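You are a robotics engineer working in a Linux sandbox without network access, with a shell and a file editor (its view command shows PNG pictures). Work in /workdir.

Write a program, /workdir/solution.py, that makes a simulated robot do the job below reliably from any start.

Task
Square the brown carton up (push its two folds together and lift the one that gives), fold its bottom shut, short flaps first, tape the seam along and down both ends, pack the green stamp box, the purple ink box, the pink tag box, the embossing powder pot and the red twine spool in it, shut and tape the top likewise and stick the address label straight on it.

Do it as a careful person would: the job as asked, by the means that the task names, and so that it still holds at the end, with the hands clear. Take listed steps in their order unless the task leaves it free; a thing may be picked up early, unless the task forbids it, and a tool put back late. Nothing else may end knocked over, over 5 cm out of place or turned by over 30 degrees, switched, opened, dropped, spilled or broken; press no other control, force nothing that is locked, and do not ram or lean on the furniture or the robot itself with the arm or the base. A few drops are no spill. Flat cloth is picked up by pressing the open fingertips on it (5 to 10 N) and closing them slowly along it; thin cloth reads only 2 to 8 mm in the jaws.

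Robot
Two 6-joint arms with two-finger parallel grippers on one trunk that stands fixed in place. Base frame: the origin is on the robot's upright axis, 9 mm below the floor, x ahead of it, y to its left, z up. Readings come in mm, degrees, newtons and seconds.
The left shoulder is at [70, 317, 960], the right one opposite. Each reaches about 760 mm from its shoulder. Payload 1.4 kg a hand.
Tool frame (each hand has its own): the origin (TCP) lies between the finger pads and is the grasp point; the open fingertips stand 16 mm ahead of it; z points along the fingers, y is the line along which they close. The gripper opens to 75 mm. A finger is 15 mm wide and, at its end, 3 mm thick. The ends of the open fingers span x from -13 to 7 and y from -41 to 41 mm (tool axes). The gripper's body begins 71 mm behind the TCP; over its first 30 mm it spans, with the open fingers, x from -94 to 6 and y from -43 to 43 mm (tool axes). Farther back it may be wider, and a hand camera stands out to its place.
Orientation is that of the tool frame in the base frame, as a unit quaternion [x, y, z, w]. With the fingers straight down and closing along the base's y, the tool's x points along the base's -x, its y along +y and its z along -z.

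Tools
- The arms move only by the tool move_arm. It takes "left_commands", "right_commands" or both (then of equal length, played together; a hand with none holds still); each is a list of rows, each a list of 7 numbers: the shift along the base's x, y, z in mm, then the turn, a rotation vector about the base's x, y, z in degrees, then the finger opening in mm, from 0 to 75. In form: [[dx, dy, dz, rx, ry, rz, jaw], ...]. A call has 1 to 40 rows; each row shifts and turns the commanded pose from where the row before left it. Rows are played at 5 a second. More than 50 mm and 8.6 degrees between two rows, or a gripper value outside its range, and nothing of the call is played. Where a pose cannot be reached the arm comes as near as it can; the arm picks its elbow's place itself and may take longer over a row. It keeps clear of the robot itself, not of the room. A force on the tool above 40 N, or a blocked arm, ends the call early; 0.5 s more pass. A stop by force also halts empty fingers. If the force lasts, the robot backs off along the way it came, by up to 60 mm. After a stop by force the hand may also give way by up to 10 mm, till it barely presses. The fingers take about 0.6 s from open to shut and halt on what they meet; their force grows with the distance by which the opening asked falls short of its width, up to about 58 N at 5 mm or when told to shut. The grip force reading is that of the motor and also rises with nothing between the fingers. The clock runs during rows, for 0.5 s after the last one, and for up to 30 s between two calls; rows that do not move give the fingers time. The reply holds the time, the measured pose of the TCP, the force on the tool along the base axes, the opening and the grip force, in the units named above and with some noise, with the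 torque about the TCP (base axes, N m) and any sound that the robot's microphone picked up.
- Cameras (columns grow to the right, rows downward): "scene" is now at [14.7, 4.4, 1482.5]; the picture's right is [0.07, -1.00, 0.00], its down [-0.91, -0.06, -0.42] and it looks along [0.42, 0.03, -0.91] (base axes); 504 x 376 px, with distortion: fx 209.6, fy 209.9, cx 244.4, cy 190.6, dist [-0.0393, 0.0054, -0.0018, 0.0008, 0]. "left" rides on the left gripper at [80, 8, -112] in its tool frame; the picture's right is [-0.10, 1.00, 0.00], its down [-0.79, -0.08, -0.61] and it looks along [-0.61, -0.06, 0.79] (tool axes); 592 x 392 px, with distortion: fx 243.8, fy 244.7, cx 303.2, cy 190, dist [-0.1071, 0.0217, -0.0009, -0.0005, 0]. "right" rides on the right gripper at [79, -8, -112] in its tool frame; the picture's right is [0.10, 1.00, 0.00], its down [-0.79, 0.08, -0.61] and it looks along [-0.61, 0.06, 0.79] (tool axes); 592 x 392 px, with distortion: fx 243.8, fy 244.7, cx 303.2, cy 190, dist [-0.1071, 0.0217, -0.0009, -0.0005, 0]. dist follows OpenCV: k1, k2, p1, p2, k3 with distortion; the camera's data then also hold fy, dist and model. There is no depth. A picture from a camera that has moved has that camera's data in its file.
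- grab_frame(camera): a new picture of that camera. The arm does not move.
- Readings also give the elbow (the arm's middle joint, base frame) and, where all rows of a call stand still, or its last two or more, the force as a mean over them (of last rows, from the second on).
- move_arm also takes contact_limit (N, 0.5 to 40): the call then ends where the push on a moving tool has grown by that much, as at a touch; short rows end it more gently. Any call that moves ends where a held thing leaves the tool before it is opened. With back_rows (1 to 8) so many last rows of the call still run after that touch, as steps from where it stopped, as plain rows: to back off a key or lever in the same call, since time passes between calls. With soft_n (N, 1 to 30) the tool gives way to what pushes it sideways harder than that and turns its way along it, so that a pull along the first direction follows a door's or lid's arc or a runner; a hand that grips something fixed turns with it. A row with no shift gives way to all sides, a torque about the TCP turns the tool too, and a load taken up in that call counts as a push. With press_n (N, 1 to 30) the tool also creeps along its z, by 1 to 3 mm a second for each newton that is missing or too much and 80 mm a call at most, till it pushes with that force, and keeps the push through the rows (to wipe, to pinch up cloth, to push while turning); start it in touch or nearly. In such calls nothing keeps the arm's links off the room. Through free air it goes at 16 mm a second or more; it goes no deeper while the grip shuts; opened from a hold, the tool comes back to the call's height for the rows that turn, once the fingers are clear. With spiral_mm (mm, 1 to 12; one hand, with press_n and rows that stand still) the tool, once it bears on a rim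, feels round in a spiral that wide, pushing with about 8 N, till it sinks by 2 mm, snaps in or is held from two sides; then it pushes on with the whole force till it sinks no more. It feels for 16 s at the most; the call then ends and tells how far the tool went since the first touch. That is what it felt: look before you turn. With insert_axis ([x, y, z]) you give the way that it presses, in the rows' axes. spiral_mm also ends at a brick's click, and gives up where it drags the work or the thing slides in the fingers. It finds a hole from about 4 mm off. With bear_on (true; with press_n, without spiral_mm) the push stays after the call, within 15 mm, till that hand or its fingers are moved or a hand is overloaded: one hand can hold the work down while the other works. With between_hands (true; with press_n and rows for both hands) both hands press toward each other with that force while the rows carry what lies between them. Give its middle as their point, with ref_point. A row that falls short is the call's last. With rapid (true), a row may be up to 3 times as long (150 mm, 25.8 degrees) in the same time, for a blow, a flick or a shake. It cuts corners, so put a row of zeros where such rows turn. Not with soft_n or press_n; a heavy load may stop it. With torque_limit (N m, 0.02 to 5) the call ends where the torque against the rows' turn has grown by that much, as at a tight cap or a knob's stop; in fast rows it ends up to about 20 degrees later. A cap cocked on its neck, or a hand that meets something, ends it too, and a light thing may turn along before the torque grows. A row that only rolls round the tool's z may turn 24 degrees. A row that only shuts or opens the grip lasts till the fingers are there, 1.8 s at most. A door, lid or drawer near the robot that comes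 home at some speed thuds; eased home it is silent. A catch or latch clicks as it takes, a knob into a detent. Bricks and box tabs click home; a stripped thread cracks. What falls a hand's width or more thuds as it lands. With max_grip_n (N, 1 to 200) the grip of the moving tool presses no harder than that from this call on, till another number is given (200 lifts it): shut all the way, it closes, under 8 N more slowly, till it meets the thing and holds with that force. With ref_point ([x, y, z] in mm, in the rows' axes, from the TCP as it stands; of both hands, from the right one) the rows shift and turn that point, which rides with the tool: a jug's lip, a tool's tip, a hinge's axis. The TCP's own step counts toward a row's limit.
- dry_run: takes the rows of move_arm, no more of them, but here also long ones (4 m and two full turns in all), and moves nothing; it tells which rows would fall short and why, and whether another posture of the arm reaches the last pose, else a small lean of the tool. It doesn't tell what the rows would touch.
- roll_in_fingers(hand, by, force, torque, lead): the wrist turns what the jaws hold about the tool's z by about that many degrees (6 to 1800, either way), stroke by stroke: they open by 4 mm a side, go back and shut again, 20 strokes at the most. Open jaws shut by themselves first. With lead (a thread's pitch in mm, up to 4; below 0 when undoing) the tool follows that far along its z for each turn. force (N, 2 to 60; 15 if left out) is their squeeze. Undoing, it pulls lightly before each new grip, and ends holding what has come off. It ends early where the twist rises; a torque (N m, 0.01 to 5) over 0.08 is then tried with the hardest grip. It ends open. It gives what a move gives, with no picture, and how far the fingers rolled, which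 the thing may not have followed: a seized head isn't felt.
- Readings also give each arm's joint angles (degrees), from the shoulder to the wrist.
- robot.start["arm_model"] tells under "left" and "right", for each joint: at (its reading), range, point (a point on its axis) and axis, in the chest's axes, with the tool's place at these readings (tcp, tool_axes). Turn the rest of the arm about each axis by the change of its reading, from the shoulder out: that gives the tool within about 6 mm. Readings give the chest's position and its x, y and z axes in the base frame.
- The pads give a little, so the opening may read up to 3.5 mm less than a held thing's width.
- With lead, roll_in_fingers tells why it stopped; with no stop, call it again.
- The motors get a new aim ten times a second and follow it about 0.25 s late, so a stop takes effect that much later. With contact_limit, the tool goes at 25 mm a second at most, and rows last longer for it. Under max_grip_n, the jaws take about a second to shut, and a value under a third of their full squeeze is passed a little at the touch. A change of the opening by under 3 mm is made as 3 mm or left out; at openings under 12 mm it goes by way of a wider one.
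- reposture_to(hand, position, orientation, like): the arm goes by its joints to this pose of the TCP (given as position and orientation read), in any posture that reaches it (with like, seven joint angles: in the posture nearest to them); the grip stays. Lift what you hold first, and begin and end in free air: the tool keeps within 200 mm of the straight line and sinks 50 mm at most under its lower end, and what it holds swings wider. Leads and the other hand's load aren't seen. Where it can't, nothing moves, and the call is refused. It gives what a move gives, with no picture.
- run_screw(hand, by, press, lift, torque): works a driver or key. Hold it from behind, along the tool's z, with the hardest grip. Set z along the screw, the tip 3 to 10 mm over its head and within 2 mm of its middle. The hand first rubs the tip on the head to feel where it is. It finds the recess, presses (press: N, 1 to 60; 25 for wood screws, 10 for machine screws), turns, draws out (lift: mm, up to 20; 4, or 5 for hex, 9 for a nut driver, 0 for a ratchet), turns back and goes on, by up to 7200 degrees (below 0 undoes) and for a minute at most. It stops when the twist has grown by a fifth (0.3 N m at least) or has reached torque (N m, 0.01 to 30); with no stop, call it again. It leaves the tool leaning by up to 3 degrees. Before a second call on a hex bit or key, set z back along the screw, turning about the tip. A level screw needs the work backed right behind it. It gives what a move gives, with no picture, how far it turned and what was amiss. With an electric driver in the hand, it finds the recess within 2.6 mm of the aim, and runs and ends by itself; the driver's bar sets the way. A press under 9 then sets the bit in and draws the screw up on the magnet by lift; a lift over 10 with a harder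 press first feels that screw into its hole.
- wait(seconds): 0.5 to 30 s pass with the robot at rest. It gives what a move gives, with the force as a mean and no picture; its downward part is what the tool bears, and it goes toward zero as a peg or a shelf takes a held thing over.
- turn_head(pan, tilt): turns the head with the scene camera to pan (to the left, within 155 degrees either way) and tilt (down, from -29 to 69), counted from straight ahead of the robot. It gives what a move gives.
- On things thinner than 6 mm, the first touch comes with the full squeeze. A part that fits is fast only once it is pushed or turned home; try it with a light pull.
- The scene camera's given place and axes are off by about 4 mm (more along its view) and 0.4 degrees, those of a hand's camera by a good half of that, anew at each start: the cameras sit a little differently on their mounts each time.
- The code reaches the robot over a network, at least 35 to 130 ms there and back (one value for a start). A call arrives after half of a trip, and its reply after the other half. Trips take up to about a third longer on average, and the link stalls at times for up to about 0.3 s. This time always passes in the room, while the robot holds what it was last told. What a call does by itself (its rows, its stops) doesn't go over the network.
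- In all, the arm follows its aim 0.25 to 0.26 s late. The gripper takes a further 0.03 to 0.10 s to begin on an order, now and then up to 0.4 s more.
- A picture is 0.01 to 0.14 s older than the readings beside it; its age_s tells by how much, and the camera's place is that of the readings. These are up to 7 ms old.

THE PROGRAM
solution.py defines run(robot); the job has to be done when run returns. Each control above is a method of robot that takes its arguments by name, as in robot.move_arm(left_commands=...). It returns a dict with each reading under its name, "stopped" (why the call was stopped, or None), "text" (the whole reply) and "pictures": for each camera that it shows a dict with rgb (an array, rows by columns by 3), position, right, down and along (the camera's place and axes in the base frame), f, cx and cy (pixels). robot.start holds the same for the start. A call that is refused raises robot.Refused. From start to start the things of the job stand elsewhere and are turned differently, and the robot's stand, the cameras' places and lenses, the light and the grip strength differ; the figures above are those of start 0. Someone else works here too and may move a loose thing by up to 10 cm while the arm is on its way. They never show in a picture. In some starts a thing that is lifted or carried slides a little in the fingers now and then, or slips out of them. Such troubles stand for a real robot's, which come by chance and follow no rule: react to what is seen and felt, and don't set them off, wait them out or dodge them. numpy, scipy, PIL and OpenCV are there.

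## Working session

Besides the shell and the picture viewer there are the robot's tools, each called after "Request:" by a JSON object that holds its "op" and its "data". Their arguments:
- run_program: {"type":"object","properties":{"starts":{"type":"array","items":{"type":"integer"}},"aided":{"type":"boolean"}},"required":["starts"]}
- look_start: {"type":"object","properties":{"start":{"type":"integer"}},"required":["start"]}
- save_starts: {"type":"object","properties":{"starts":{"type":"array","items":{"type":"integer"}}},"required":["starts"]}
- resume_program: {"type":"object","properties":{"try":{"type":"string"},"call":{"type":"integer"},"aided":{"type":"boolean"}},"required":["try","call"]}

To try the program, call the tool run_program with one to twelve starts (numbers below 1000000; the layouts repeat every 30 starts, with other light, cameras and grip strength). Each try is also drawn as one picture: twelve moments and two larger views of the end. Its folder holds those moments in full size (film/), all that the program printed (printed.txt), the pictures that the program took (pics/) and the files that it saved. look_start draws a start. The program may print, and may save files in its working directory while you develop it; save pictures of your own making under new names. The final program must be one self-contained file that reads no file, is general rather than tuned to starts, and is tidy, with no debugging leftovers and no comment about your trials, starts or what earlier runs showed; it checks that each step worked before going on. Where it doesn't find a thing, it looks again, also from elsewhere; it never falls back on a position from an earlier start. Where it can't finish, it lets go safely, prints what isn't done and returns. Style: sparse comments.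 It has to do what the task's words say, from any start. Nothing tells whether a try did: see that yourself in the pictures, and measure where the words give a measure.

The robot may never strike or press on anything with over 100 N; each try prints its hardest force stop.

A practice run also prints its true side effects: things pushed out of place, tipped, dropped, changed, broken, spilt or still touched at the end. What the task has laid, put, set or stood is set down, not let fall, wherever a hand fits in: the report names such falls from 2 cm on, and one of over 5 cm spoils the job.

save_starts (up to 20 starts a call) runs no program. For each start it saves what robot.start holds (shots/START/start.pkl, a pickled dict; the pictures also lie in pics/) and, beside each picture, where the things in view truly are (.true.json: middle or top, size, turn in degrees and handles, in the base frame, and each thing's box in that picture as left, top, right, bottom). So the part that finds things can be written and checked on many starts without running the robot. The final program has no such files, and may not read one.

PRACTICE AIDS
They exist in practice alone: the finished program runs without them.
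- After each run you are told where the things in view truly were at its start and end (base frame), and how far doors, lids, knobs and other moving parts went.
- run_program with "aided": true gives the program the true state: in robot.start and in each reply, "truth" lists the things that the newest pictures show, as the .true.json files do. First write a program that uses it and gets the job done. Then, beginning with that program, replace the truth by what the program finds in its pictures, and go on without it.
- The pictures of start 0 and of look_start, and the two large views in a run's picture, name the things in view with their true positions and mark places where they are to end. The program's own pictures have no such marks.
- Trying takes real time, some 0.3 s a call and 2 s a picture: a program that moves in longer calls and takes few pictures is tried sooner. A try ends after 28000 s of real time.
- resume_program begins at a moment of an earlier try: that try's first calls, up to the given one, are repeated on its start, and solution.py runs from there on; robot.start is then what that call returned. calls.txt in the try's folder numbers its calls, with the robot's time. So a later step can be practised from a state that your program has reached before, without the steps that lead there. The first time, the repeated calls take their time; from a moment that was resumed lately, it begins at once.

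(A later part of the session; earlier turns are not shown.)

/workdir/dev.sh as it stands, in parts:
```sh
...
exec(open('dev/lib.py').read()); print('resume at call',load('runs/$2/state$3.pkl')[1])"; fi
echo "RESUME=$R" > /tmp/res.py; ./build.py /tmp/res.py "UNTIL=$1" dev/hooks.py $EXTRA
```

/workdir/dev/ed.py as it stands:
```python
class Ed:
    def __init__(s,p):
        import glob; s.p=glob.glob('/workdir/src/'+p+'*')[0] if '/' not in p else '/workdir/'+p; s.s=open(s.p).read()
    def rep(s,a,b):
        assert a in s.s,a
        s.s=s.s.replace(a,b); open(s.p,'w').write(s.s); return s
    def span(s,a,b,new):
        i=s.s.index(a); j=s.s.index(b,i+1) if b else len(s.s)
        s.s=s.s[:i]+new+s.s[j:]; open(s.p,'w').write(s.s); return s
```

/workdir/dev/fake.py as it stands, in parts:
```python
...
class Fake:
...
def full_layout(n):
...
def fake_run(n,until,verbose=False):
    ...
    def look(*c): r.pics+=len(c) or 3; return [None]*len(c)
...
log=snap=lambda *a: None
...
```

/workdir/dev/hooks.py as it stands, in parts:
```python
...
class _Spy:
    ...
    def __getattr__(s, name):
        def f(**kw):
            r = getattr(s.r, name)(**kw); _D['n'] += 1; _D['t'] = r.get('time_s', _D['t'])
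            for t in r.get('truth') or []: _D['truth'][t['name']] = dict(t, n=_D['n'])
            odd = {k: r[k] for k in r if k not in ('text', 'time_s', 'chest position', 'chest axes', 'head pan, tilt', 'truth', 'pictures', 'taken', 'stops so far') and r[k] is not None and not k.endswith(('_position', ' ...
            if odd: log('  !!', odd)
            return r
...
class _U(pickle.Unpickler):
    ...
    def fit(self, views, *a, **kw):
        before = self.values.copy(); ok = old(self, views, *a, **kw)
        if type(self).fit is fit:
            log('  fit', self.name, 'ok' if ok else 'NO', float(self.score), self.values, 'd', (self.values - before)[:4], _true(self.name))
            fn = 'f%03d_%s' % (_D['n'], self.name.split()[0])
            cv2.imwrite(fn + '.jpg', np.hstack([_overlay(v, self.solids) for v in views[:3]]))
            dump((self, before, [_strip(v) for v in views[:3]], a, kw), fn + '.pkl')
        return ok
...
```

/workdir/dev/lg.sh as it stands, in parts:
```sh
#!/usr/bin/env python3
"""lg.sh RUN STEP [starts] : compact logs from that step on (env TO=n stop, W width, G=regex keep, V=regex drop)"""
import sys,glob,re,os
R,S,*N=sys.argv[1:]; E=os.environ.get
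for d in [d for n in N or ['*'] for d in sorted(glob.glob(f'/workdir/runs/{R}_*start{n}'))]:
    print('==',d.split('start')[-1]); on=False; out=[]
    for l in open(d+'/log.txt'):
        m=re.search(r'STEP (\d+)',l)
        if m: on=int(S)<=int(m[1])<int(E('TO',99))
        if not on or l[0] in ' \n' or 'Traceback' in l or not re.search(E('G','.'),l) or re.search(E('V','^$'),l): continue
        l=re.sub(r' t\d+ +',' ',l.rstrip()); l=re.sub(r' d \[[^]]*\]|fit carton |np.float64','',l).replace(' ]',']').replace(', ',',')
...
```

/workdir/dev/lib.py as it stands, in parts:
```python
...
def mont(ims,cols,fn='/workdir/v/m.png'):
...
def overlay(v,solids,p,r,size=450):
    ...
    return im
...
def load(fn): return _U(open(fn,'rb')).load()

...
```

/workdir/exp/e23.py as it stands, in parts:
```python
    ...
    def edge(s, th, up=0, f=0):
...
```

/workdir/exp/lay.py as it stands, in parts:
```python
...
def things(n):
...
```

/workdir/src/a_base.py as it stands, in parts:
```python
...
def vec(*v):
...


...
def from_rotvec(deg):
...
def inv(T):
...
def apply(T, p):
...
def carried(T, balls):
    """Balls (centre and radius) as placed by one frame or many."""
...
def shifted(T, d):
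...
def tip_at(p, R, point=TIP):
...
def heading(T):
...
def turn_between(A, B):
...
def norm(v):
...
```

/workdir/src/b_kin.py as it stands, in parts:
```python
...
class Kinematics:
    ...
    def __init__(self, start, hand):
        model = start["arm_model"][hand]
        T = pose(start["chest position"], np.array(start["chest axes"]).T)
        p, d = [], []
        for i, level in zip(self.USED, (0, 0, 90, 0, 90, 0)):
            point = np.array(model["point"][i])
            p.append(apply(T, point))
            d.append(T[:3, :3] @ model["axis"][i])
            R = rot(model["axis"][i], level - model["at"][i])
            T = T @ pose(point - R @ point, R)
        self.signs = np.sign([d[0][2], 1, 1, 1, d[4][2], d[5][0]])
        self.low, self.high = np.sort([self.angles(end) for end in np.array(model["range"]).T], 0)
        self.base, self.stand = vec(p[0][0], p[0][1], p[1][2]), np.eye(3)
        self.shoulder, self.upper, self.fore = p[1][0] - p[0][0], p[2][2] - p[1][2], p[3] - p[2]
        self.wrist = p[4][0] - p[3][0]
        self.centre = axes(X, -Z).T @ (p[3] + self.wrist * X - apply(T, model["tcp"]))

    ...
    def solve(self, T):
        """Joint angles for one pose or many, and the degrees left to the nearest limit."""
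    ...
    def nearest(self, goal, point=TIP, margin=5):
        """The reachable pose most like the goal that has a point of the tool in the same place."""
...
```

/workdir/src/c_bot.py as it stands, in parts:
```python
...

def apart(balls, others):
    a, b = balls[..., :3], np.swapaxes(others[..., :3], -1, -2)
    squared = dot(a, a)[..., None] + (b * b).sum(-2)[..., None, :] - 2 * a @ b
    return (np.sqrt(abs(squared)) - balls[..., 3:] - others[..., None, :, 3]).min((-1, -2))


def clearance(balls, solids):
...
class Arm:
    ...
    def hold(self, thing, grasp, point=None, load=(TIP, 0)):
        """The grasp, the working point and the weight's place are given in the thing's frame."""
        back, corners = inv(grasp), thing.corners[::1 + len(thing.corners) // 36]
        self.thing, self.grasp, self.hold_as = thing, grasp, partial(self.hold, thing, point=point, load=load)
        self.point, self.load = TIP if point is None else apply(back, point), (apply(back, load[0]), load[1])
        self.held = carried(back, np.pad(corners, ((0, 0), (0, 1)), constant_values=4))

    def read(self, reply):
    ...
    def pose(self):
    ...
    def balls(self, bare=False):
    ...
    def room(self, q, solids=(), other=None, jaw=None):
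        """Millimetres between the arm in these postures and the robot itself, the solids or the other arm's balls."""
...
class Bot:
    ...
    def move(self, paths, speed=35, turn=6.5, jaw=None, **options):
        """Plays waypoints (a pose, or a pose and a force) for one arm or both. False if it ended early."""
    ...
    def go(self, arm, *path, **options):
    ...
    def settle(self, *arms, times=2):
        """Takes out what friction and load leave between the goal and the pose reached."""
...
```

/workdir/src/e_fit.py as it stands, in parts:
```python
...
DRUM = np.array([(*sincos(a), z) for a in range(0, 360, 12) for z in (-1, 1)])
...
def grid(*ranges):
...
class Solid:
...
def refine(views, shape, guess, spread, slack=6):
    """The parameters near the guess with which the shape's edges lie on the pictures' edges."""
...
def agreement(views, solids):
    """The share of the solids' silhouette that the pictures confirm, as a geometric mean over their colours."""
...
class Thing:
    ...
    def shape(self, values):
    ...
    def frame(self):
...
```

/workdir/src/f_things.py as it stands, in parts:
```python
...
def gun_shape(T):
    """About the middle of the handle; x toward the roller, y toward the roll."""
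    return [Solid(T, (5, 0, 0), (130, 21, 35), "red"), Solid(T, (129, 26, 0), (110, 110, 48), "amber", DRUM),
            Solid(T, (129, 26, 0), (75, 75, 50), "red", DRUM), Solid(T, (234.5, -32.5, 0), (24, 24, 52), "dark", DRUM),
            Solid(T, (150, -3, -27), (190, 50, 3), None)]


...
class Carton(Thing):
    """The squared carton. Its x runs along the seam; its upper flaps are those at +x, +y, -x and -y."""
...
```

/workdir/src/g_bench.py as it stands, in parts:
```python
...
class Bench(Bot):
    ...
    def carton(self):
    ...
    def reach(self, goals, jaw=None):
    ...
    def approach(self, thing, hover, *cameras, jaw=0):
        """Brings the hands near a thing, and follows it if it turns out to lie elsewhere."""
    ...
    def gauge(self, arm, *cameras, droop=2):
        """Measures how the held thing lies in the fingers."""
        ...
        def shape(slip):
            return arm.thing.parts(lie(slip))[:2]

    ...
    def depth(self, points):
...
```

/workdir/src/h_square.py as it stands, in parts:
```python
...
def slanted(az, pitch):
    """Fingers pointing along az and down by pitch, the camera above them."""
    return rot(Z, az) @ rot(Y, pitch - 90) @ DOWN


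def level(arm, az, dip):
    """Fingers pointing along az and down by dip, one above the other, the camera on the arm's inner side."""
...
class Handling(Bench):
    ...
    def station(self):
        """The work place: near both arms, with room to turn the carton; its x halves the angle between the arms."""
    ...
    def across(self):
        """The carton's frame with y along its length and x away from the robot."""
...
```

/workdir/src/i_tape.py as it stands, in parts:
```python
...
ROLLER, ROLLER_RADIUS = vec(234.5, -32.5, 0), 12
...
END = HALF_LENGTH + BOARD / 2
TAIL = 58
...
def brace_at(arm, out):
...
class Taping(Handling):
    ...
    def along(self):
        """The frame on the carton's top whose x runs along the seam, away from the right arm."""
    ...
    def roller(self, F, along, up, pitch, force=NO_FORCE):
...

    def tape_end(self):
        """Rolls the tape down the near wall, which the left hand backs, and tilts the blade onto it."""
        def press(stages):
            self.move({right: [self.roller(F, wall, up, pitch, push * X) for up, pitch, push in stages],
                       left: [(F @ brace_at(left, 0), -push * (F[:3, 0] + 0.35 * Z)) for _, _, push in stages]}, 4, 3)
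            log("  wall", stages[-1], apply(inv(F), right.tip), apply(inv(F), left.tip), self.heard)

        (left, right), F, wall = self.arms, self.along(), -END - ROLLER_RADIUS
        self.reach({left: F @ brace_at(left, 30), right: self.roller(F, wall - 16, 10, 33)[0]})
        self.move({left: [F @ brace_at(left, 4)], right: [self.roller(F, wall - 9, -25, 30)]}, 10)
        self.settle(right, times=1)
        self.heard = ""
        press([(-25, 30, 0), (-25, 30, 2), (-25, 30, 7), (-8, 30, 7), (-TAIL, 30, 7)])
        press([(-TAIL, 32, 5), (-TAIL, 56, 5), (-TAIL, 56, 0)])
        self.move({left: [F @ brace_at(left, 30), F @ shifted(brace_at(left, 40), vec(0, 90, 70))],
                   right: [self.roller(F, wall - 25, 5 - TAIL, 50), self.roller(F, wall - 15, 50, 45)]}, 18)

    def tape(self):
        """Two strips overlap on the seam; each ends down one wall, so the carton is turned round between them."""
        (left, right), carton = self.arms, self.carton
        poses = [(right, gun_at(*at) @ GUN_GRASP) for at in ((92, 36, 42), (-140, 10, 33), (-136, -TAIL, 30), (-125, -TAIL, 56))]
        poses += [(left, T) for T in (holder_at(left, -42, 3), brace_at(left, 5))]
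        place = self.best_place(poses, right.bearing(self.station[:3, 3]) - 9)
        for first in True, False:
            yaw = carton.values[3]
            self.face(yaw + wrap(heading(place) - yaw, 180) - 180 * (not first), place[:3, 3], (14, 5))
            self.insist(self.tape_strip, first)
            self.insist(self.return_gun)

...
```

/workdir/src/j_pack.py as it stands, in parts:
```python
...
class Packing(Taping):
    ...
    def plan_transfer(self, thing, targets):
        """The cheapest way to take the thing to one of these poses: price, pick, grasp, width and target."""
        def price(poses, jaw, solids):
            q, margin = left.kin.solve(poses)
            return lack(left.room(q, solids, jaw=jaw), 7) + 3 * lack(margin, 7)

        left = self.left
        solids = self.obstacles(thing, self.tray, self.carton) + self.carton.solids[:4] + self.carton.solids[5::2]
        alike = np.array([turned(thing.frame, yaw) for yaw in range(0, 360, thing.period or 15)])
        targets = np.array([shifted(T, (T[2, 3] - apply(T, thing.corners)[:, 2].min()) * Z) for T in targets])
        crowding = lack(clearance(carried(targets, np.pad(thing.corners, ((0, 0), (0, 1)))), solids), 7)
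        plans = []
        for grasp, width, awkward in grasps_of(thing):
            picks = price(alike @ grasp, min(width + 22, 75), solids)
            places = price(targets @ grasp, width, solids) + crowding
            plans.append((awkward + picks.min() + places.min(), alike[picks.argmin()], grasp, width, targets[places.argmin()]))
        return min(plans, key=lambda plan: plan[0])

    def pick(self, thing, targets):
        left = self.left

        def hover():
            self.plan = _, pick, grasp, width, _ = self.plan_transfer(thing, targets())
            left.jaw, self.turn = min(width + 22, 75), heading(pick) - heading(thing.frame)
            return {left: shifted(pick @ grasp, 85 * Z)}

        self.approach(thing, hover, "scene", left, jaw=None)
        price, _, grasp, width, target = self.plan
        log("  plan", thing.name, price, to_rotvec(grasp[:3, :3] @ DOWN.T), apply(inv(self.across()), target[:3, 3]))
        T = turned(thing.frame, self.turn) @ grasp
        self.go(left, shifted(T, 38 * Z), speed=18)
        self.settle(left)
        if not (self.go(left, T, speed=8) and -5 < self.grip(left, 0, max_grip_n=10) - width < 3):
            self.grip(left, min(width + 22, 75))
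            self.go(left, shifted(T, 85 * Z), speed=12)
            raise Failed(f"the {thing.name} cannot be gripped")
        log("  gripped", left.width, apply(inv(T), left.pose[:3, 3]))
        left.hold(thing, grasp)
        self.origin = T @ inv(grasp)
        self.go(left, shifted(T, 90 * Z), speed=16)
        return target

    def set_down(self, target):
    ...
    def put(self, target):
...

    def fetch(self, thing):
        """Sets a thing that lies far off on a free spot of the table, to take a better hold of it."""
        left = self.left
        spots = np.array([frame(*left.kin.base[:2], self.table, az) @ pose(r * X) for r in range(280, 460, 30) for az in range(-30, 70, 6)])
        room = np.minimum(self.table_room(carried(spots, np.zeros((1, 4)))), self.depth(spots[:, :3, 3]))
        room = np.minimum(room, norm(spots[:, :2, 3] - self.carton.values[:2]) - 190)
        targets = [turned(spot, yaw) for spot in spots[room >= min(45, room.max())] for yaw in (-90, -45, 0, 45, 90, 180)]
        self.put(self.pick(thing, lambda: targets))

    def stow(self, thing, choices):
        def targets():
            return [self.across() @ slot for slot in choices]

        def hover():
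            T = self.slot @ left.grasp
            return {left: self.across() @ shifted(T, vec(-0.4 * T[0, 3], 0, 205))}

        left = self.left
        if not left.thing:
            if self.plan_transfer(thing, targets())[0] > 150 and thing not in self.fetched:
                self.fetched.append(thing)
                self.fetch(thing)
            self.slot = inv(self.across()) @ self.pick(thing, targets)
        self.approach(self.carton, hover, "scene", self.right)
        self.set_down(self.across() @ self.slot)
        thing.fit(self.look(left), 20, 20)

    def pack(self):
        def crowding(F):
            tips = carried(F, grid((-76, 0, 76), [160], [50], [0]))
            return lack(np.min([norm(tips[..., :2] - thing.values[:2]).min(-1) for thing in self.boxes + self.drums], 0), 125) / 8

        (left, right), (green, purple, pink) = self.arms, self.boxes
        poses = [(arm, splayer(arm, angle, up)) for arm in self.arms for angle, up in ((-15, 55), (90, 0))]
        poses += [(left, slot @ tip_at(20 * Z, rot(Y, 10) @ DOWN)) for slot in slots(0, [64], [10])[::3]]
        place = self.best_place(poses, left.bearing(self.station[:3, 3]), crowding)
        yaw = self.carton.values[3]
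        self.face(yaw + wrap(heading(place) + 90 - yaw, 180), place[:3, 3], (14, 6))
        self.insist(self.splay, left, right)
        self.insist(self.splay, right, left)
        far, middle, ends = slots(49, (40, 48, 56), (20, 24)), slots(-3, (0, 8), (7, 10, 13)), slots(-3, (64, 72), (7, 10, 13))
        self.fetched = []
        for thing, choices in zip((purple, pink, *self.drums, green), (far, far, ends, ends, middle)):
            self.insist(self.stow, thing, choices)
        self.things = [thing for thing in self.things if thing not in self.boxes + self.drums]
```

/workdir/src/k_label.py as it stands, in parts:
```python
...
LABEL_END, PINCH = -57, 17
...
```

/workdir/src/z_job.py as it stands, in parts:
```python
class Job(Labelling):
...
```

View /workdir/runs/061_start37/wall.jpg

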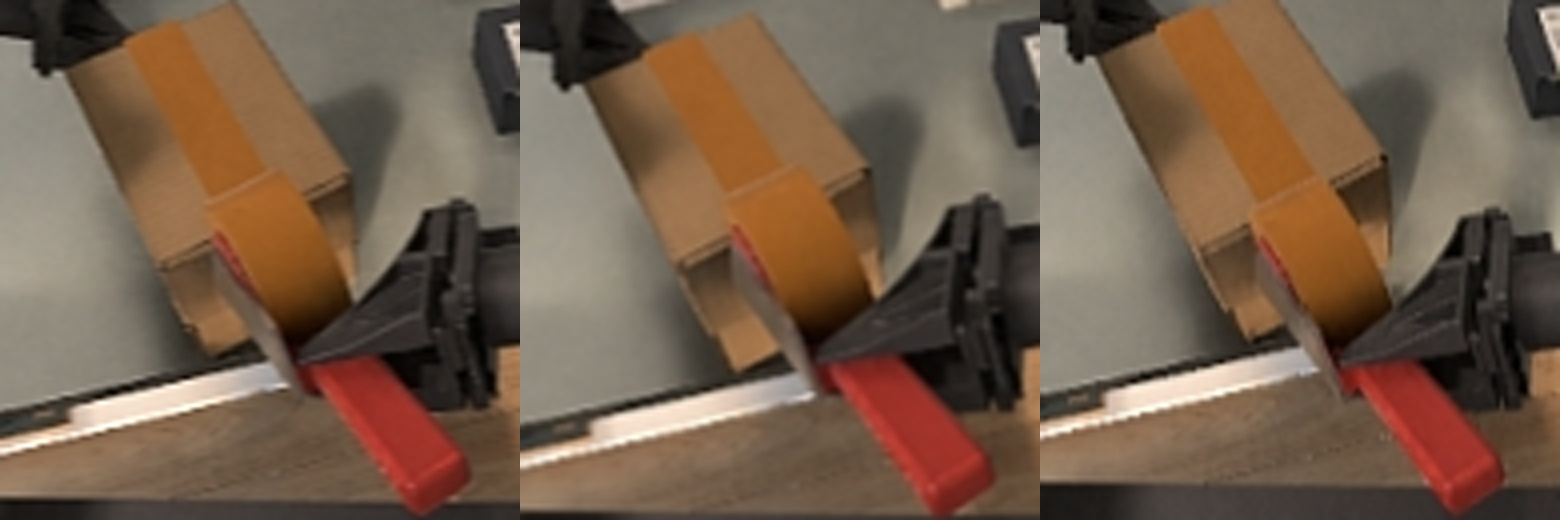

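```bash
cd /workdir; cat > dev/t31.py <<'E'
exec(open('/workdir/dev/lib.py').read())
ims=[]
for f in ('060_start37/f172_tape','060_start49/f142_tape'):
    th,before,vs,a,kw=load('runs/'+f+'.pkl')
    for v in vs[:2]:
        v.arm=v.rgb.shape[1]!=504
        ims.append(overlay(v,th.solids,apply(th.frame,(100,0,0)),160,500))
th,before,vs,a,kw=load('runs/060_start49/f059_tape.pkl')
for v in vs[:2]:
    v.arm=True; ims.append(overlay(v,th.solids,apply(th.frame,(130,0,0)),130,500))
mont(ims,3)
E
OMP_NUM_THREADS=1 python3 dev/t31.py; sed -n '/^class Colours/,/^class Solid/p;/^class Outline/,/^class Thing/p' src/e_fit.py
```

```text
class Colours(dict):
    """How much each pixel of a picture looks like a named colour, or any of several, from 0 to 1."""

    def __init__(self, rgb):
        self.log = np.log(cv2.GaussianBlur(np.float32(rgb), (0, 0), 0.7) + 4)
        red, green, blue = np.moveaxis(self.log, -1, 0)
        chroma, light = red - (green + blue) / 2 + 0.866j * (green - blue), self.log.mean(-1)
        grey = (abs(chroma - 0.05) < 0.25) & (light >= np.percentile(light, 40))
        if grey.any():
            chroma -= np.median(chroma[grey].real) + 1j * np.median(chroma[grey].imag)
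            light -= np.median(light[grey])
        self.hue, self.strength, self.light = np.angle(chroma, deg=True), abs(chroma), light

    def __missing__(self, name):
        if " " in name:
            image = np.max([self[part] for part in name.split()], 0)
        elif name == "wood":
            image = self["brown"] * ramp(self.light + 0.35, 0.9)
        elif name in HUES:
            hue, width, strength = HUES[name]
            image = ramp(width - abs(self.hue - hue), 10) * ramp(self.strength - strength, 0.14)
        else:
            shade = ramp(self.light + 0.05, 1.1) if name == "white" else ramp(-0.55 - self.light, 0.6)
            image = ramp(0.29 - self.strength, 0.15) * shade
        self[name] = np.float32(image)
        return self[name]


class Solid:
class Outline:
    """Points on the visible edges of some solids, and the edges that a picture has across each of them."""

    def __init__(self, view, solids, reach=None, only=None):
        self.view = view
        corners, rows, first = np.vstack([solid.corners for solid in solids]), [], 0
        local = (corners - view.eye) @ axes(corners.mean(0) - view.eye, X + Y)
        flat = np.float32(500 * local[:, :2] / np.maximum(local[:, 2:], 1))
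        for k, solid in enumerate(solids):
            hull = first + cv2.convexHull(flat[first:first + len(solid.corners)], returnPoints=False)[:, 0]
            first += len(solid.corners)
            for a, b in zip(hull, np.roll(hull, -1)) if solid.colour and only in (None, k) else ():
                n = round(norm(corners[a] - corners[b]) / np.clip(solid.half.max() / 10, 3, 7))
                rows += [(k, a, b, 2 * i + 1, 2 * n) for i in range(n)]
        owner, a, b, share, whole = np.array(rows, int).reshape(-1, 5).T
        edge = corners[b] - corners[a]
        points = corners[a] + edge * (share / whole)[:, None]
        outward = np.cross(edge, points - view.eye)
        outward /= norm(outward)[:, None]
        inner = np.zeros(len(points), bool)
        seen = view.sees(points) if reach else ~inner
        for k, solid in enumerate(solids):
            seen &= (owner == k) | (solid.entry(view.eye, points + 0.3 * outward) > 1)
            alike = np.array([other.colour == solid.colour for other in solids])[owner]
            inner |= alike & np.isfinite(solid.entry(view.eye, points + 6 * outward))
        self.ends, self.share = (a[seen], b[seen]), (share / whole)[seen, None]
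        self.outward, self.inner, self.owner, self.points = outward[seen], inner[seen], owner[seen], points[seen]
        if reach:
            self.pixel = norm(self.points - view.eye) / view.K[0, 0]
            self.offsets = np.linspace(-1, 1, 81) * (reach + 3 * self.pixel[:, None])
            self.strength = self.edges(solids, edge[seen] / norm(edge[seen])[:, None]) if seen.any() else self.offsets

    def edges(self, solids, along):
        view = self.view
        centre = view.project(self.points)[:, None]
        across, along = (view.project(self.points + way)[:, None] - centre for way in (self.outward, along))
        line = centre + self.offsets[..., None] * across
        across, along = across / norm(across)[..., None], along / norm(along)[..., None]
        steps = [side * lookup(view.colours.log, line + 0.7 * side * across + shift * along, cv2.INTER_CUBIC)
                 for side in (-1, 1) for shift in (-1.2, 0, 1.2)]
        contrast = norm(sum(steps)) / 3
        sharp = contrast * np.exp(lookup(view.colours.light, line))
        peak = np.pad((sharp[:, 1:-1] > sharp[:, :-2]) & (sharp[:, 1:-1] >= sharp[:, 2:]), ((0, 0), (1, 1)))
        likely = np.zeros(contrast.shape)
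        for k in set(self.owner):
            own, image = self.owner == k, view.colours[solids[k].colour]
            likely[own] = lookup(image, (line - 2 * across)[own]) - lookup(image, (line + 2 * across)[own])
        likely = np.where(self.inner[:, None], 0.7 * (1 - abs(likely)), np.clip(1.5 * likely, 0.1, 1))
        return peak * likely * contrast ** 2 / (contrast ** 2 + 0.1 ** 2)

    def shift(self, solids):
        corners = np.vstack([solid.corners for solid in solids])
        return dot((1 - self.share) * corners[self.ends[0]] + self.share * corners[self.ends[1]] - self.points, self.outward)

    def support(self, slack=1.5):
        return (self.strength * np.exp(-0.5 * (self.offsets / (slack + 0.6 * self.pixel[:, None])) ** 2)).max(1)


def refine(views, shape, guess, spread, slack=6):
    """The parameters near the guess with which the shape's edges lie on the pictures' edges."""
    guess, spread = vec(*guess), vec(*spread) + 1e-6
    values = guess.copy()
    for slacks in ((slack, slack, slack * 0.7, slack * 0.5), (slack * 0.5, slack * 0.35, slack * 0.25, 1), (1, 0.8, 0.8)):
        solids = shape(values)
        outlines = [Outline(view, solids, 2.5 * slacks[0]) for view in views]
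        nudged = [shape(values + 0.1 * step) for step in np.eye(len(values))]
        slopes = 10 * np.array([np.concatenate([o.shift(moved) for o in outlines]) for moved in nudged]).T
        offsets, strength, pixel = (np.concatenate([getattr(o, name) for o in outlines]) for name in ("offsets", "strength", "pixel"))
        change = 0 * values
        for wide in slacks:
            variance = wide ** 2 + (0.5 * pixel) ** 2
            pull = strength * np.exp(-0.5 * (offsets - (slopes @ change)[:, None]) ** 2 / variance[:, None])
            total = pull.sum(1)
            weighted = slopes.T * (0.2 * total / (total + 0.3) / variance)
            change = np.linalg.solve(weighted @ slopes + np.diag(spread ** -2),
                                     weighted @ (dot(pull, offsets) / (total + 1e-9)) + (guess - values) / spread ** 2)
        values = values + change
    return values


def agreement(views, solids):
    """The share of the solids' silhouette that the pictures confirm, as a geometric mean over their colours."""
    outlines = [Outline(view, solids, 4) for view in views]
    support = np.concatenate([o.support()[~o.inner] for o in outlines])
    colours = np.array([solids[k].colour for o in outlines for k in o.owner[~o.inner]], str)
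    shares = [support[colours == c].sum() / (np.sum(colours == c) + 6) for c in {solid.colour for solid in solids} if c]
    return np.prod(shares) ** (1 / len(shares))


class Thing:
```

View /workdir/v/m.png

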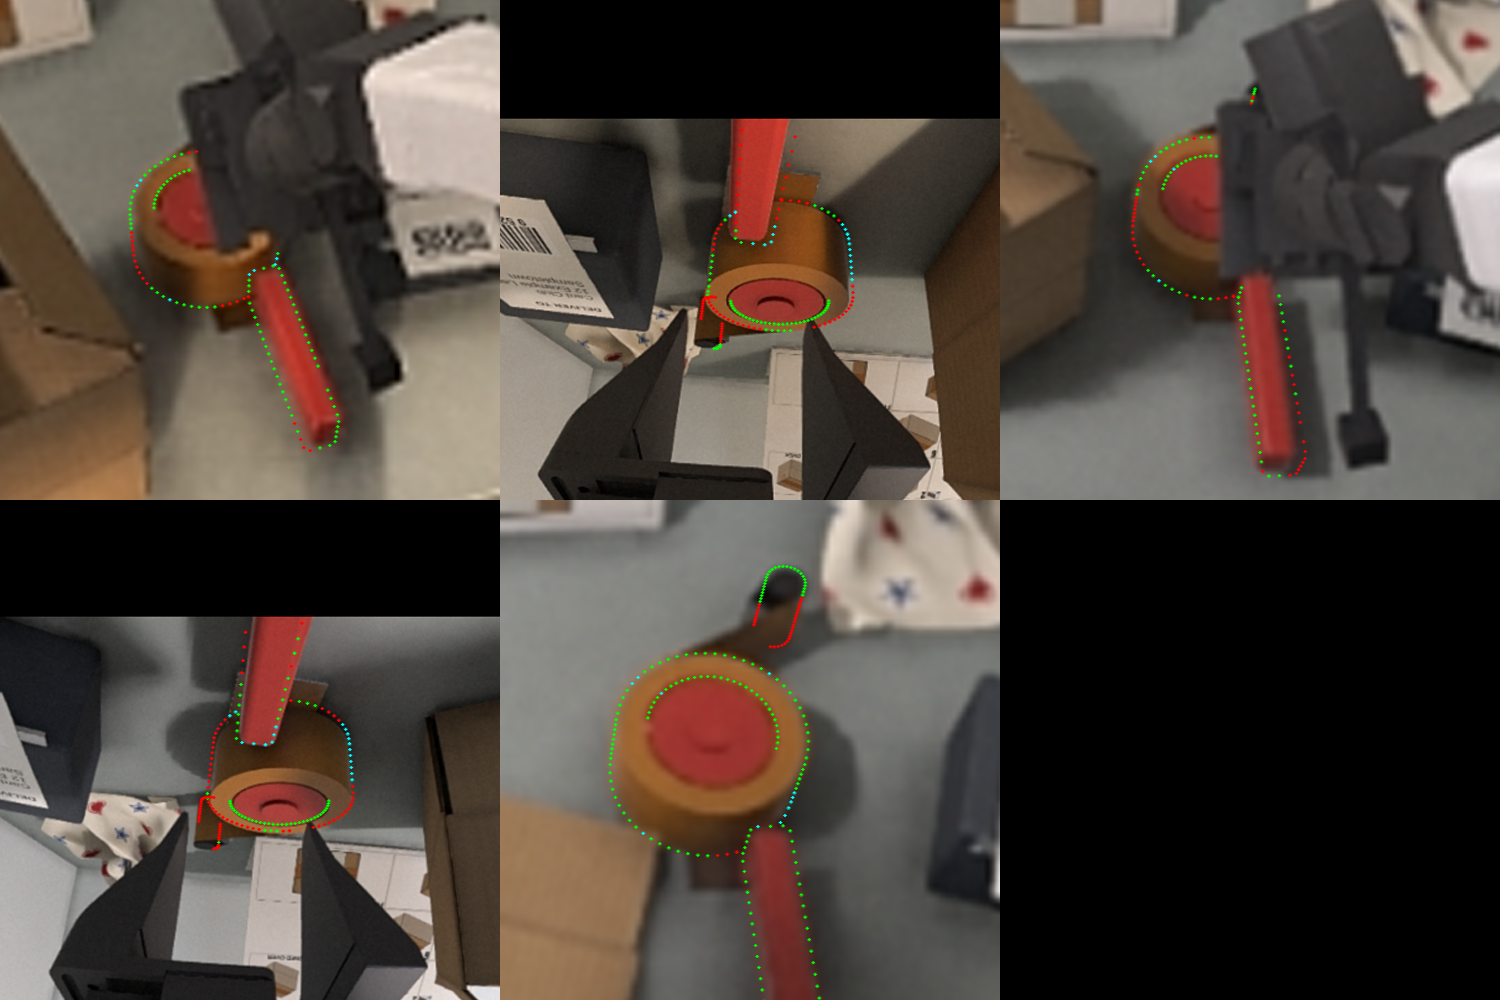

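```bash
cd /workdir && python3 - <<'E'
exec(open('/workdir/dev/ed.py').read())
Ed('f_').rep('''Solid(T, (234.5, -32.5, 0), (24, 24, 52), "dark", DRUM),
            Solid(T, (150, -3, -27), (190, 50, 3), None)]''','''Solid(T, (234.5, -32.5, 0), (24, 24, 52), None, DRUM),
            Solid(T, (110, 21, -27), (110, 70, 5), None), Solid(T, (200, -15, 0), (50, 30, 50), None)]''')
Ed('h_').rep("and down by pitch, the camera above them.","and down by pitch, the camera under them.")
E
G=gauge dev/lg.sh 060 4 | awk '/==/{printf "\n%s",$0;next}{printf " | %s %s %s",$1,$3,$6" "$7" "$8}'; cat > dev/t32.py <<'E'
exec(open('/workdir/dev/lib.py').read())
ims=[]
for d in sorted(glob.glob('runs/060_*')):
  s=d[-2:]
  for f in sorted(glob.glob(d+'/g*.pkl'))[:4]:
    sol,vs=load(f)
    if len(sol)!=5: continue
    for v in vs: v.arm=v.rgb.shape[1]!=504
    G=sol[0].pose@pose(-5*X)
    if abs(G[2,2])>.5: continue
    sh=lambda x: gun_shape(G@pose(48*X+x[:3],from_rotvec(x[3:]))@pose(-48*X))
    for V in (vs,vs[:1]):
        x=refine(V,sh,np.zeros(6),vec(5,1,5,2,5,2),7)
        s+=' %s %.2f z%.1f t%.1f roller%.1f'%(f[-7:-4],agreement(V,sh(x)),x[2],x[4],apply(inv(G),sh(x)[3].pose[:3,3])[2])
    s+=' |'
    if len(ims)<8: ims.append(overlay(vs[0],sh(x),apply(G,(70,0,0)),75,350))
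  print(s)
mont(ims,4)
E
OMP_NUM_THREADS=1 python3 dev/t32.py
```

```text
== 31 | 162 0.51 4 0 -1 | 182 0.68 -2 1 0 | 221 0.53 0 -1 0 | 239 0.65 -3 0 0 | 391 0.22 -6 0 1 | 400 0.26 -7 0 -1 | 409 0.24 -7 0 0 | 418 0.24 -7 0 1
== 32 | 199 0.49 0 1 -2 | 219 0.66 -1 1 1 | 258 0.55 -1 -1 -1 | 276 0.64 -2 0 0 | 497 0.51 -2 -2 0 | 517 0.64 -2 1 0 | 556 0.50 -1 0 -1 | 574 0.65 -4 1 -1 | 593 0.51 -1 0 -2
== 37 | 189 0.56 0 0 -1 | 211 0.57 -2 3 0 | 229 0.67 1 0 1 | 268 0.47 -2 1 -2 | 288 0.53 -2 1 0 | 308 0.51 -1 1 -1 | 328 0.48 0 0 1
== 48 | 180 0.72 2 1 -0 | 198 0.46 0 0 0 | 218 0.62 0 1 2 | 264 0.36 -1 0 0 | 282 0.63 2 0 1 | 434 0.43 2 0 -3 | 505 0.50 2 0 1 | 525 0.62 -0 0 2 | 557 0.52 2 0 0 | 575 0.62 0 0 1 | 594 0.42 2 -1 -2
== 49 | 159 0.46 -1 0 0 | 179 0.60 0 0 1 | 225 0.51 -2 -1 0 | 243 0.61 0 0 0 | 464 0.46 -1 -1 0 | 484 0.66 -1 2 0 | 530 0.51 -2 0 0 | 548 0.66 -1 0 0 | 567 0.58 1 0 -3
== 52 | 172 0.48 -2 0 -2 | 192 0.65 0 1 1 | 231 0.56 -3 -2 0 | 249 0.63 -2 1 -1 | 463 0.52 -2 -2 0 | 483 0.65 -2 1 0 | 522 0.53 0 -1 -1 | 540 0.65 -1 0 0 | 559 0.50 5 0 031
32
37
48
49
52Traceback (most recent call last):
  File "/workdir/dev/t32.py", line 18, in <module>
    mont(ims,4)
    ~~~~^^^^^^^
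  File "<string>", line 31, in mont
IndexError: list index out of range
```

View /workdir/v/m.png

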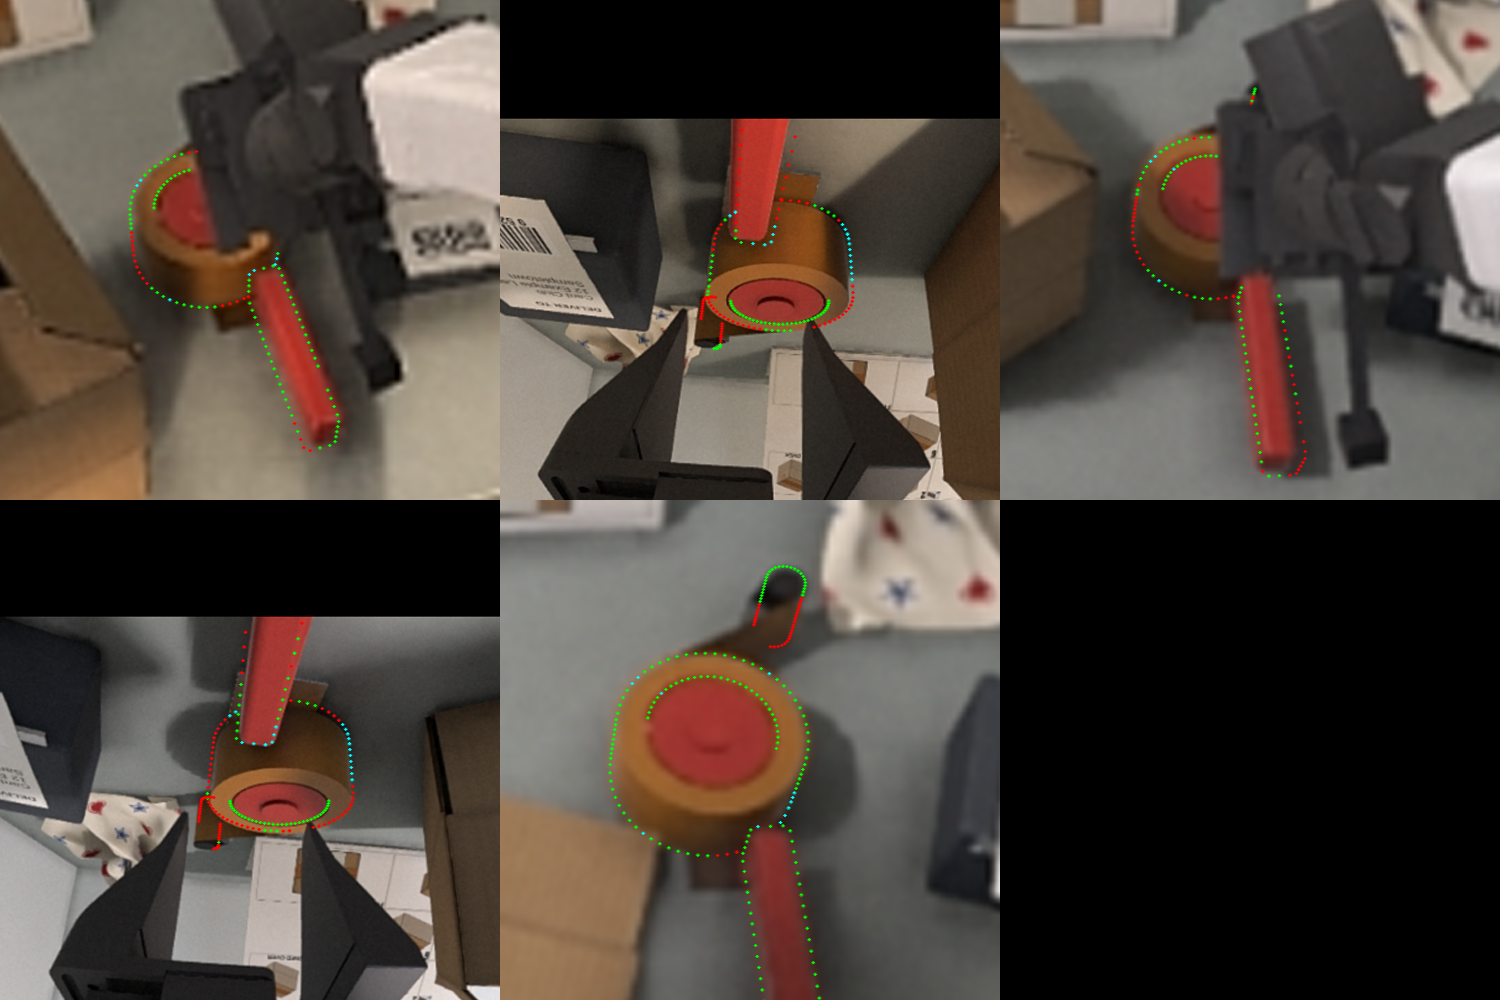

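```bash
cd /workdir && sed -i 's/if len(sol)!=5: continue/if len(sol)!=2 or sol[0].colour!="red": continue/' dev/t32.py && sed -i 's/return arm.thing.parts(lie(slip))\[:2\]/return arm.thing.parts(lie(slip))/' src/g_bench.py && OMP_NUM_THREADS=1 python3 dev/t32.py
```

```text
31 162 0.55 z0.2 t0.2 roller-0.3 162 0.58 z1.1 t0.9 roller-1.8 | 221 0.57 z-0.5 t0.5 roller-3.0 221 0.62 z0.6 t1.4 roller-4.8 |
32 199 0.52 z0.3 t0.2 roller-0.1 199 0.55 z1.3 t0.9 roller-1.7 | 258 0.59 z-0.7 t0.5 roller-3.2 258 0.61 z0.9 t1.7 roller-5.4 |
37 189 0.61 z-1.5 t-0.5 roller-0.3 189 0.56 z-1.3 t-0.6 roller0.5 | 211 0.59 z-1.2 t-0.6 roller0.5 211 0.59 z-1.5 t-1.3 roller2.6 | 268 0.51 z-0.7 t0.9 roller-4.0 268 0.54 z0.6 t1.3 roller-3.6 |
48 198 0.49 z-0.2 t-0.5 roller1.5 198 0.53 z1.1 t-0.2 roller1.5 | 264 0.40 z-0.3 t0.0 roller-0.5 264 0.42 z0.1 t0.7 roller-2.2 |
49 159 0.50 z0.2 t-0.5 roller2.1 159 0.53 z1.3 t0.2 roller0.5 | 225 0.56 z-0.7 t0.1 roller-1.5 225 0.60 z-0.1 t0.9 roller-3.9 |
52 172 0.53 z-0.1 t-0.0 roller0.0 172 0.54 z1.4 t0.6 roller-0.5 | 231 0.60 z-0.3 t0.4 roller-2.3 231 0.64 z0.7 t1.1 roller-3.9 |
```

View /workdir/v/m.png

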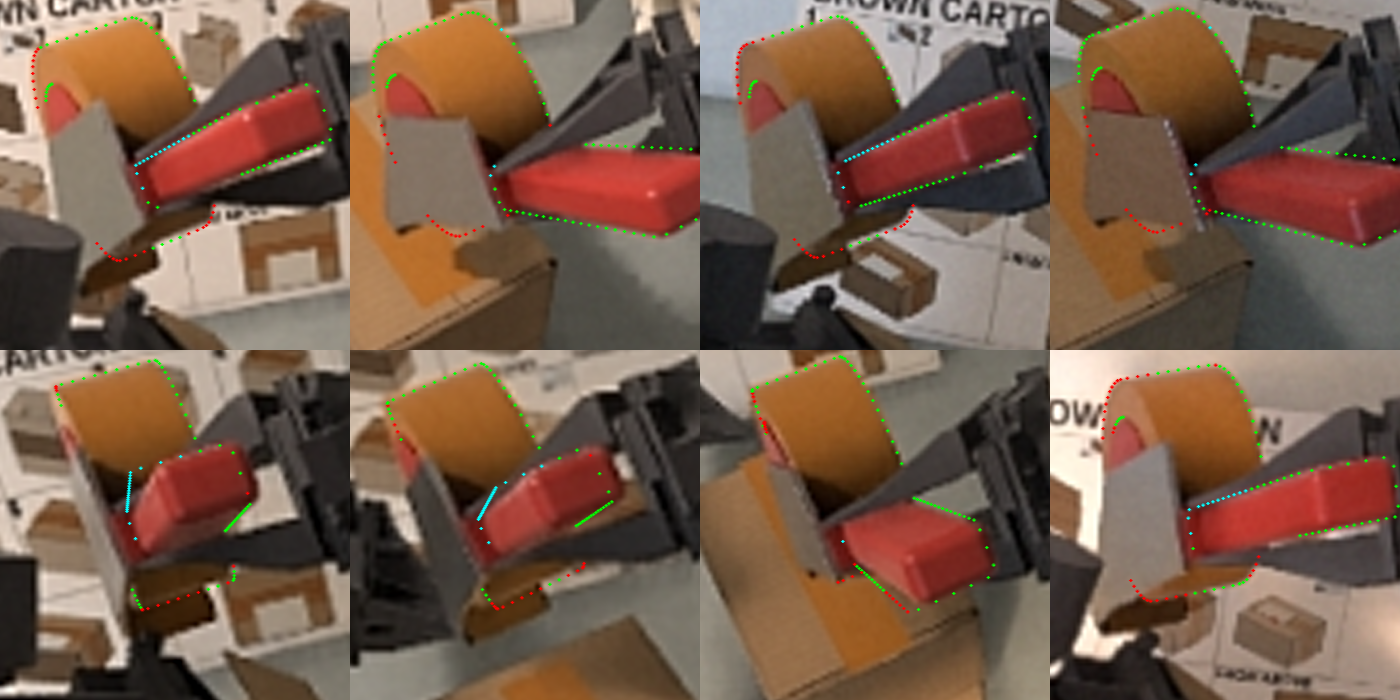

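```bash
cd /workdir && python3 - <<'E'
exec(open('/workdir/dev/ed.py').read())
Ed('i_').span('    def tape_end(self)','    def tape(self)','''    def tape_end(self):
        """Rolls the tape down the near wall, which the left hand backs, till it is heard to unwind; then tilts the blade onto it."""
        def press(*stages):
            self.move({right: [self.roller(track, wall, up, pitch, push * X) for up, pitch, push in stages],
                       left: [(F @ brace_at(left, 0), -push * (F[:3, 0] + 0.35 * Z)) for _, _, push in stages]}, 4, 3)
            log("  wall", stages[-1], apply(inv(F), right.tip), apply(inv(F), left.tip), self.heard)

        (left, right), F, wall = self.arms, self.along(), -END - ROLLER_RADIUS
        self.reach({left: F @ brace_at(left, 30), right: self.roller(F, wall - 16, 10, 33)[0]})
        for aside in -2, -13, 9:
            self.carton.fit(self.look("scene"), 60, 10)
            self.gauge(right, "scene")
            F = self.along()
            track, self.heard = F @ pose(aside * Y), ""
            self.move({left: [F @ brace_at(left, 4)], right: [self.roller(track, wall - 9, -25, 30)]}, 10)
            self.settle(right, times=1)
            press((-25, 30, 0), (-25, 30, 2), (-25, 30, 7), (-8, 30, 7), (-TAIL, 30, 7))
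            if self.heard.count("rip") > 1:
                break
            press((-TAIL, 30, 0))
            self.move({left: [F @ brace_at(left, 15)], right: [self.roller(track, wall - 12, up, 30) for up in (-TAIL, -15)]}, 10)
        else:
            self.go(right, self.roller(track, wall - 9, -TAIL, 32), speed=10)
        press((-TAIL, 32, 5), (-TAIL, 56, 5), (-TAIL, 56, 0))
        self.move({left: [F @ brace_at(left, 30), F @ shifted(brace_at(left, 40), vec(0, 90, 70))],
                   right: [self.roller(F, wall - 25, 5 - TAIL, 50), self.roller(F, wall - 15, 50, 45)]}, 18)

''')
Ed('dev/hooks.py').rep("            if odd: log","            for h in 'left','right':\n                if name!='grab_frame' and norm(vec(*r.get(h+'_ft_force',(0,0,0))))>28: log('  FORCE',h,r[h+'_ft_force'],r[h+'_joint angles'])\n            if odd: log")
E
cat > dev/t33.py <<'E'
exec(open('/workdir/dev/fake.py').read().split("if __name__")[0])
for n in range(30):
    L=full_layout(n); r=Fake(n); job=Job(r); right=job.right; F=frame(*L['label'])
    T=F@tip_at((LABEL_END+PINCH,0,0),level(right,0,44)); q,m=right.kin.solve(T); N=right.kin.nearest(T)
    B=right.kin.balls(right.kin.solve(N)[0],30)
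    if m<12 or n in(2,22): print(n,L['label'].round(),q.round(),'m%d turn%d own%d gun%d'%(m,norm(turn_between(T,N)),right.room(right.kin.solve(N)[0],jaw=30),clearance(B,gun_shape(frame(*L['gun'])))))
print(right.kin.low,right.kin.high)
E
OMP_NUM_THREADS=1 python3 dev/t33.py; TO=7 G="plan|gripped|set |TROU" dev/lg.sh 060 6 48 49| tr '\n' ';' | sed 's/ ink box\| tag box\| stamp box\|embossing powder\|red twine//g'
```

```text
2 [ 421. -503.  817.    2.] [-53.  23. 132.  -5.  36.  45.] m42 turn0 own102 gun167
19 [ 392. -318.  803.  -17.] [ -3.   2. 175. -42. -10. 100.] m0 turn5 own57 gun110
22 [ 494. -373.  822.   -1.] [-23.  17. 144. -24.  16.  74.] m31 turn0 own128 gun114
[-148.  -88.    2.  -88.  -88. -118.] [173. 118. 175.  88.  88. 118.]
== 48;347 plan purple 0.06 [0 10 0] [49 40 15];352 gripped 37 [1 -1 4];359 set [-3 1 -2] 37;365 plan pink 0.22 [0 5 0] [49 -40 16];370 gripped 42 [-2 0 -2];377 set [-2 1 1] 42;383 plan  pot 0.06 [0 10 0] [-3 64 9];388 gripped 40 [1 2 3];395 set [-1 2 -2] 40;401 plan  spool 0.06 [0 10 0] [-3 -64 7];406 gripped 38 [0 1 2];413 set [-2 1 6] 38;419 plan green 87 [0 -35 0] [-3 -0 10];424 gripped 46 [2 -2 0];431 set [6 1 14] 46;434 TROUBLE the green cannot be set down;440 set [5 3 7] 46;== 49;308 plan purple 0.06 [0 10 0] [49 40 15];313 gripped 37 [1 -2 3];320 set [-4 -2 0] 37;326 plan pink 0.22 [0 5 0] [49 -40 16];331 gripped 41 [1 0 2];338 set [-4 2 1] 41;344 plan  pot 0.12 [0 10 0] [-3 72 10];349 gripped 40 [0 1 4];356 set [-5 3 -3] 40;362 plan  spool 0.40 [0 10 0] [-3 -72 7];367 gripped 38 [0 -1 4];374 set [-1 0 1] 38;380 plan green 10 [0 5 0] [-3 8 11];385 gripped 45 [2 0 6];392 set [-5 3 -4] 45;
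```

```bash
cd /workdir && python3 - <<'E'
exec(open('/workdir/dev/ed.py').read())
Ed('b_').rep('''        self.base, self.stand =''','''        self.high[2] -= 6
        self.base, self.stand =''')
e=Ed('j_')
e.span('    def fetch(self','    def pack(self','''    def fetch(self, thing):
        """Sets a thing that lies far off on a nearer spot, on the tray or to its right, to take a better hold of it."""
        steps = grid(range(-255, 256, 30), range(-285, 286, 30), [0], range(0, 360, 45))
        on_tray = (abs(carried(frame(*steps.T), as_balls(thing.corners))[..., :2]) < (81, 134)).all((1, 2))
        spots = self.tray.frame @ frame(*(steps + np.outer(on_tray, (0, 0, 6, 0))).T)
        p = spots[:, :3, 3]
        beside = (abs(steps[:, :2]) > (140, 194)).any(1) & ((p - self.tray.values[:3]) @ self.edge[:3, 1] < 60) & (self.depth(p) > 50)
        near = (abs(norm((p - self.left.kin.base)[:, :2]) - 350) < 105) & (norm(p - self.carton.values[:3]) > 170)
        if any(near & (on_tray | beside)):
            self.put(self.pick(thing, lambda: spots[near & (on_tray | beside)]))

    def stow(self, thing, choices):
        def targets():
            return [self.across() @ slot for slot in choices]

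        def hover():
            T = slot @ left.grasp
            return {left: self.across() @ shifted(T, vec(-0.4 * T[0, 3], 0, 205))}

        left = self.left
        if left.thing:
            self.put(self.origin)
        if self.plan_transfer(thing, targets())[0] > 30 and norm(thing.values[:2] - left.kin.base[:2]) > 440:
            self.fetch(thing)
        slot = inv(self.across()) @ self.pick(thing, targets)
        self.approach(self.carton, hover, "scene", self.right)
        self.set_down(self.across() @ slot)
        thing.fit(self.look(left), 20, 20)

''')
e.rep("np.pad(thing.corners, ((0, 0), (0, 1)))","as_balls(thing.corners)")
e.rep('''        left.hold(thing, grasp)
        self.origin = T @ inv(grasp)
''','''        left.hold(thing, grasp @ pose(apply(inv(T), left.pose[:3, 3]) * (1, 0, 1)))
        self.origin = T @ inv(grasp)
''')
Ed('c_').rep("np.pad(corners, ((0, 0), (0, 1)), constant_values=4)","as_balls(corners, 4)").rep('''def apart(''','''def as_balls(points, radius=0):
    return np.pad(points, ((0, 0), (0, 1)), constant_values=radius)


def apart(''')
E
cat > dev/t34.py <<'E'
"""dry run of packing only"""
exec(open('/workdir/dev/fake.py').read().split("if __name__")[0])
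def steps(s):
    def prep(): s.things[0]=Carton((*s.station[:3,3],heading(s.station)+90,0),False,True)
    return [('',s.survey),('',prep),('',s.pack)]
Job.steps=steps
_f=Packing.fetch
def f(s,t): r=norm(t.values[:2]-s.left.kin.base[:2]); _f(s,t); INFO.append('FETCH r%d>%d %s'%(r,norm(t.values[:2]-s.left.kin.base[:2]),apply(inv(s.tray.frame),t.values[:3]).astype(int)))
Packing.fetch=f
for n in sys.argv[1:]: fake_run(int(n),2)
E
export OMP_NUM_THREADS=1; time (echo 0 1 3 6 8 10 13 16 18 21 27 28 | xargs -n 2 -P 2 python3 dev/t34.py 2>&1 | cut -d']' -f2- | sed 's/emb0[^ ]* //; s/red0[^ ]* //' | cut -c1-260)
```

```text
 place717:0,-12,4 pur1:0,143 FETCH r495>306 [-225  104    0] pur0:9,40 pin0:4,-40 gre2:20,152 FETCH r571>336 [-225   74    0] gre11:4,-8
 place31:-12,-12,0 pur0:9,40 pin0:4,-40 gre48:-11,330 FETCH r543>347 [ -45 -105    6] gre1:0,0 | 2 l tray -10 set_down92
 place13:-12,-24,4 pur17:-24,158 FETCH r572>363 [-225  -44    0] pur0:9,40 pin10:-14,158 FETCH r548>363 [-225  -44    0] pin0:4,-39 gre28:-35,116 FETCH r608>363 [-254  -75    0] gre80:-35,0
 place230:-12,-12,-8 pur0:4,40 pin1:0,109 FETCH r468>332 [-105 -225    0] pin0:4,-40 gre1:0,0
 place13:-12,-36,0 pur2:-4,80 FETCH r501>304 [-195 -165    0] pur0:9,40 pin5:-9,80 FETCH r510>304 [-195 -165    0] pin62:-20,-40 gre10:-9,-8
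 place87:-12,-12,0 pur26:9,40 pin45:-45,218 FETCH r580>296 [ -44 -195    0] pin0:4,-40 gre1:0,0
 place79:-12,-12,0 pur1:0,337 FETCH r479>343 [-194  -15    0] pur0:9,40 pin0:4,-40 emb23:-29,64 gre8:-14,337 FETCH r536>343 [-194  -15    0] gre1:0,0
 place826:-12,-24,0 pur0:9,40 pin0:4,-40 gre52:-15,202 FETCH r567>447 [-45  15   6] gre57:4,-8 | 2 l tray -10 set_down92
 place769:-36,12,0 pur0:9,40 pin11:4,-40 gre80:-35,0
 place450:-60,-12,0 pur0:9,40 pin0:4,-40 gre1:0,0
 place1457:-60,12,-4 pur20:4,40 pin12:-20,237 FETCH r542>453 [-14  15   6] pin1:4,-40 gre80:-35,0 | 2 l tray -10 set_down92
 place275:-12,-12,4 pur9:4,39 pin0:4,-40 gre10:-9,-8
real	2m40.357s
user	5m0.035s
sys	0m10.138s
```

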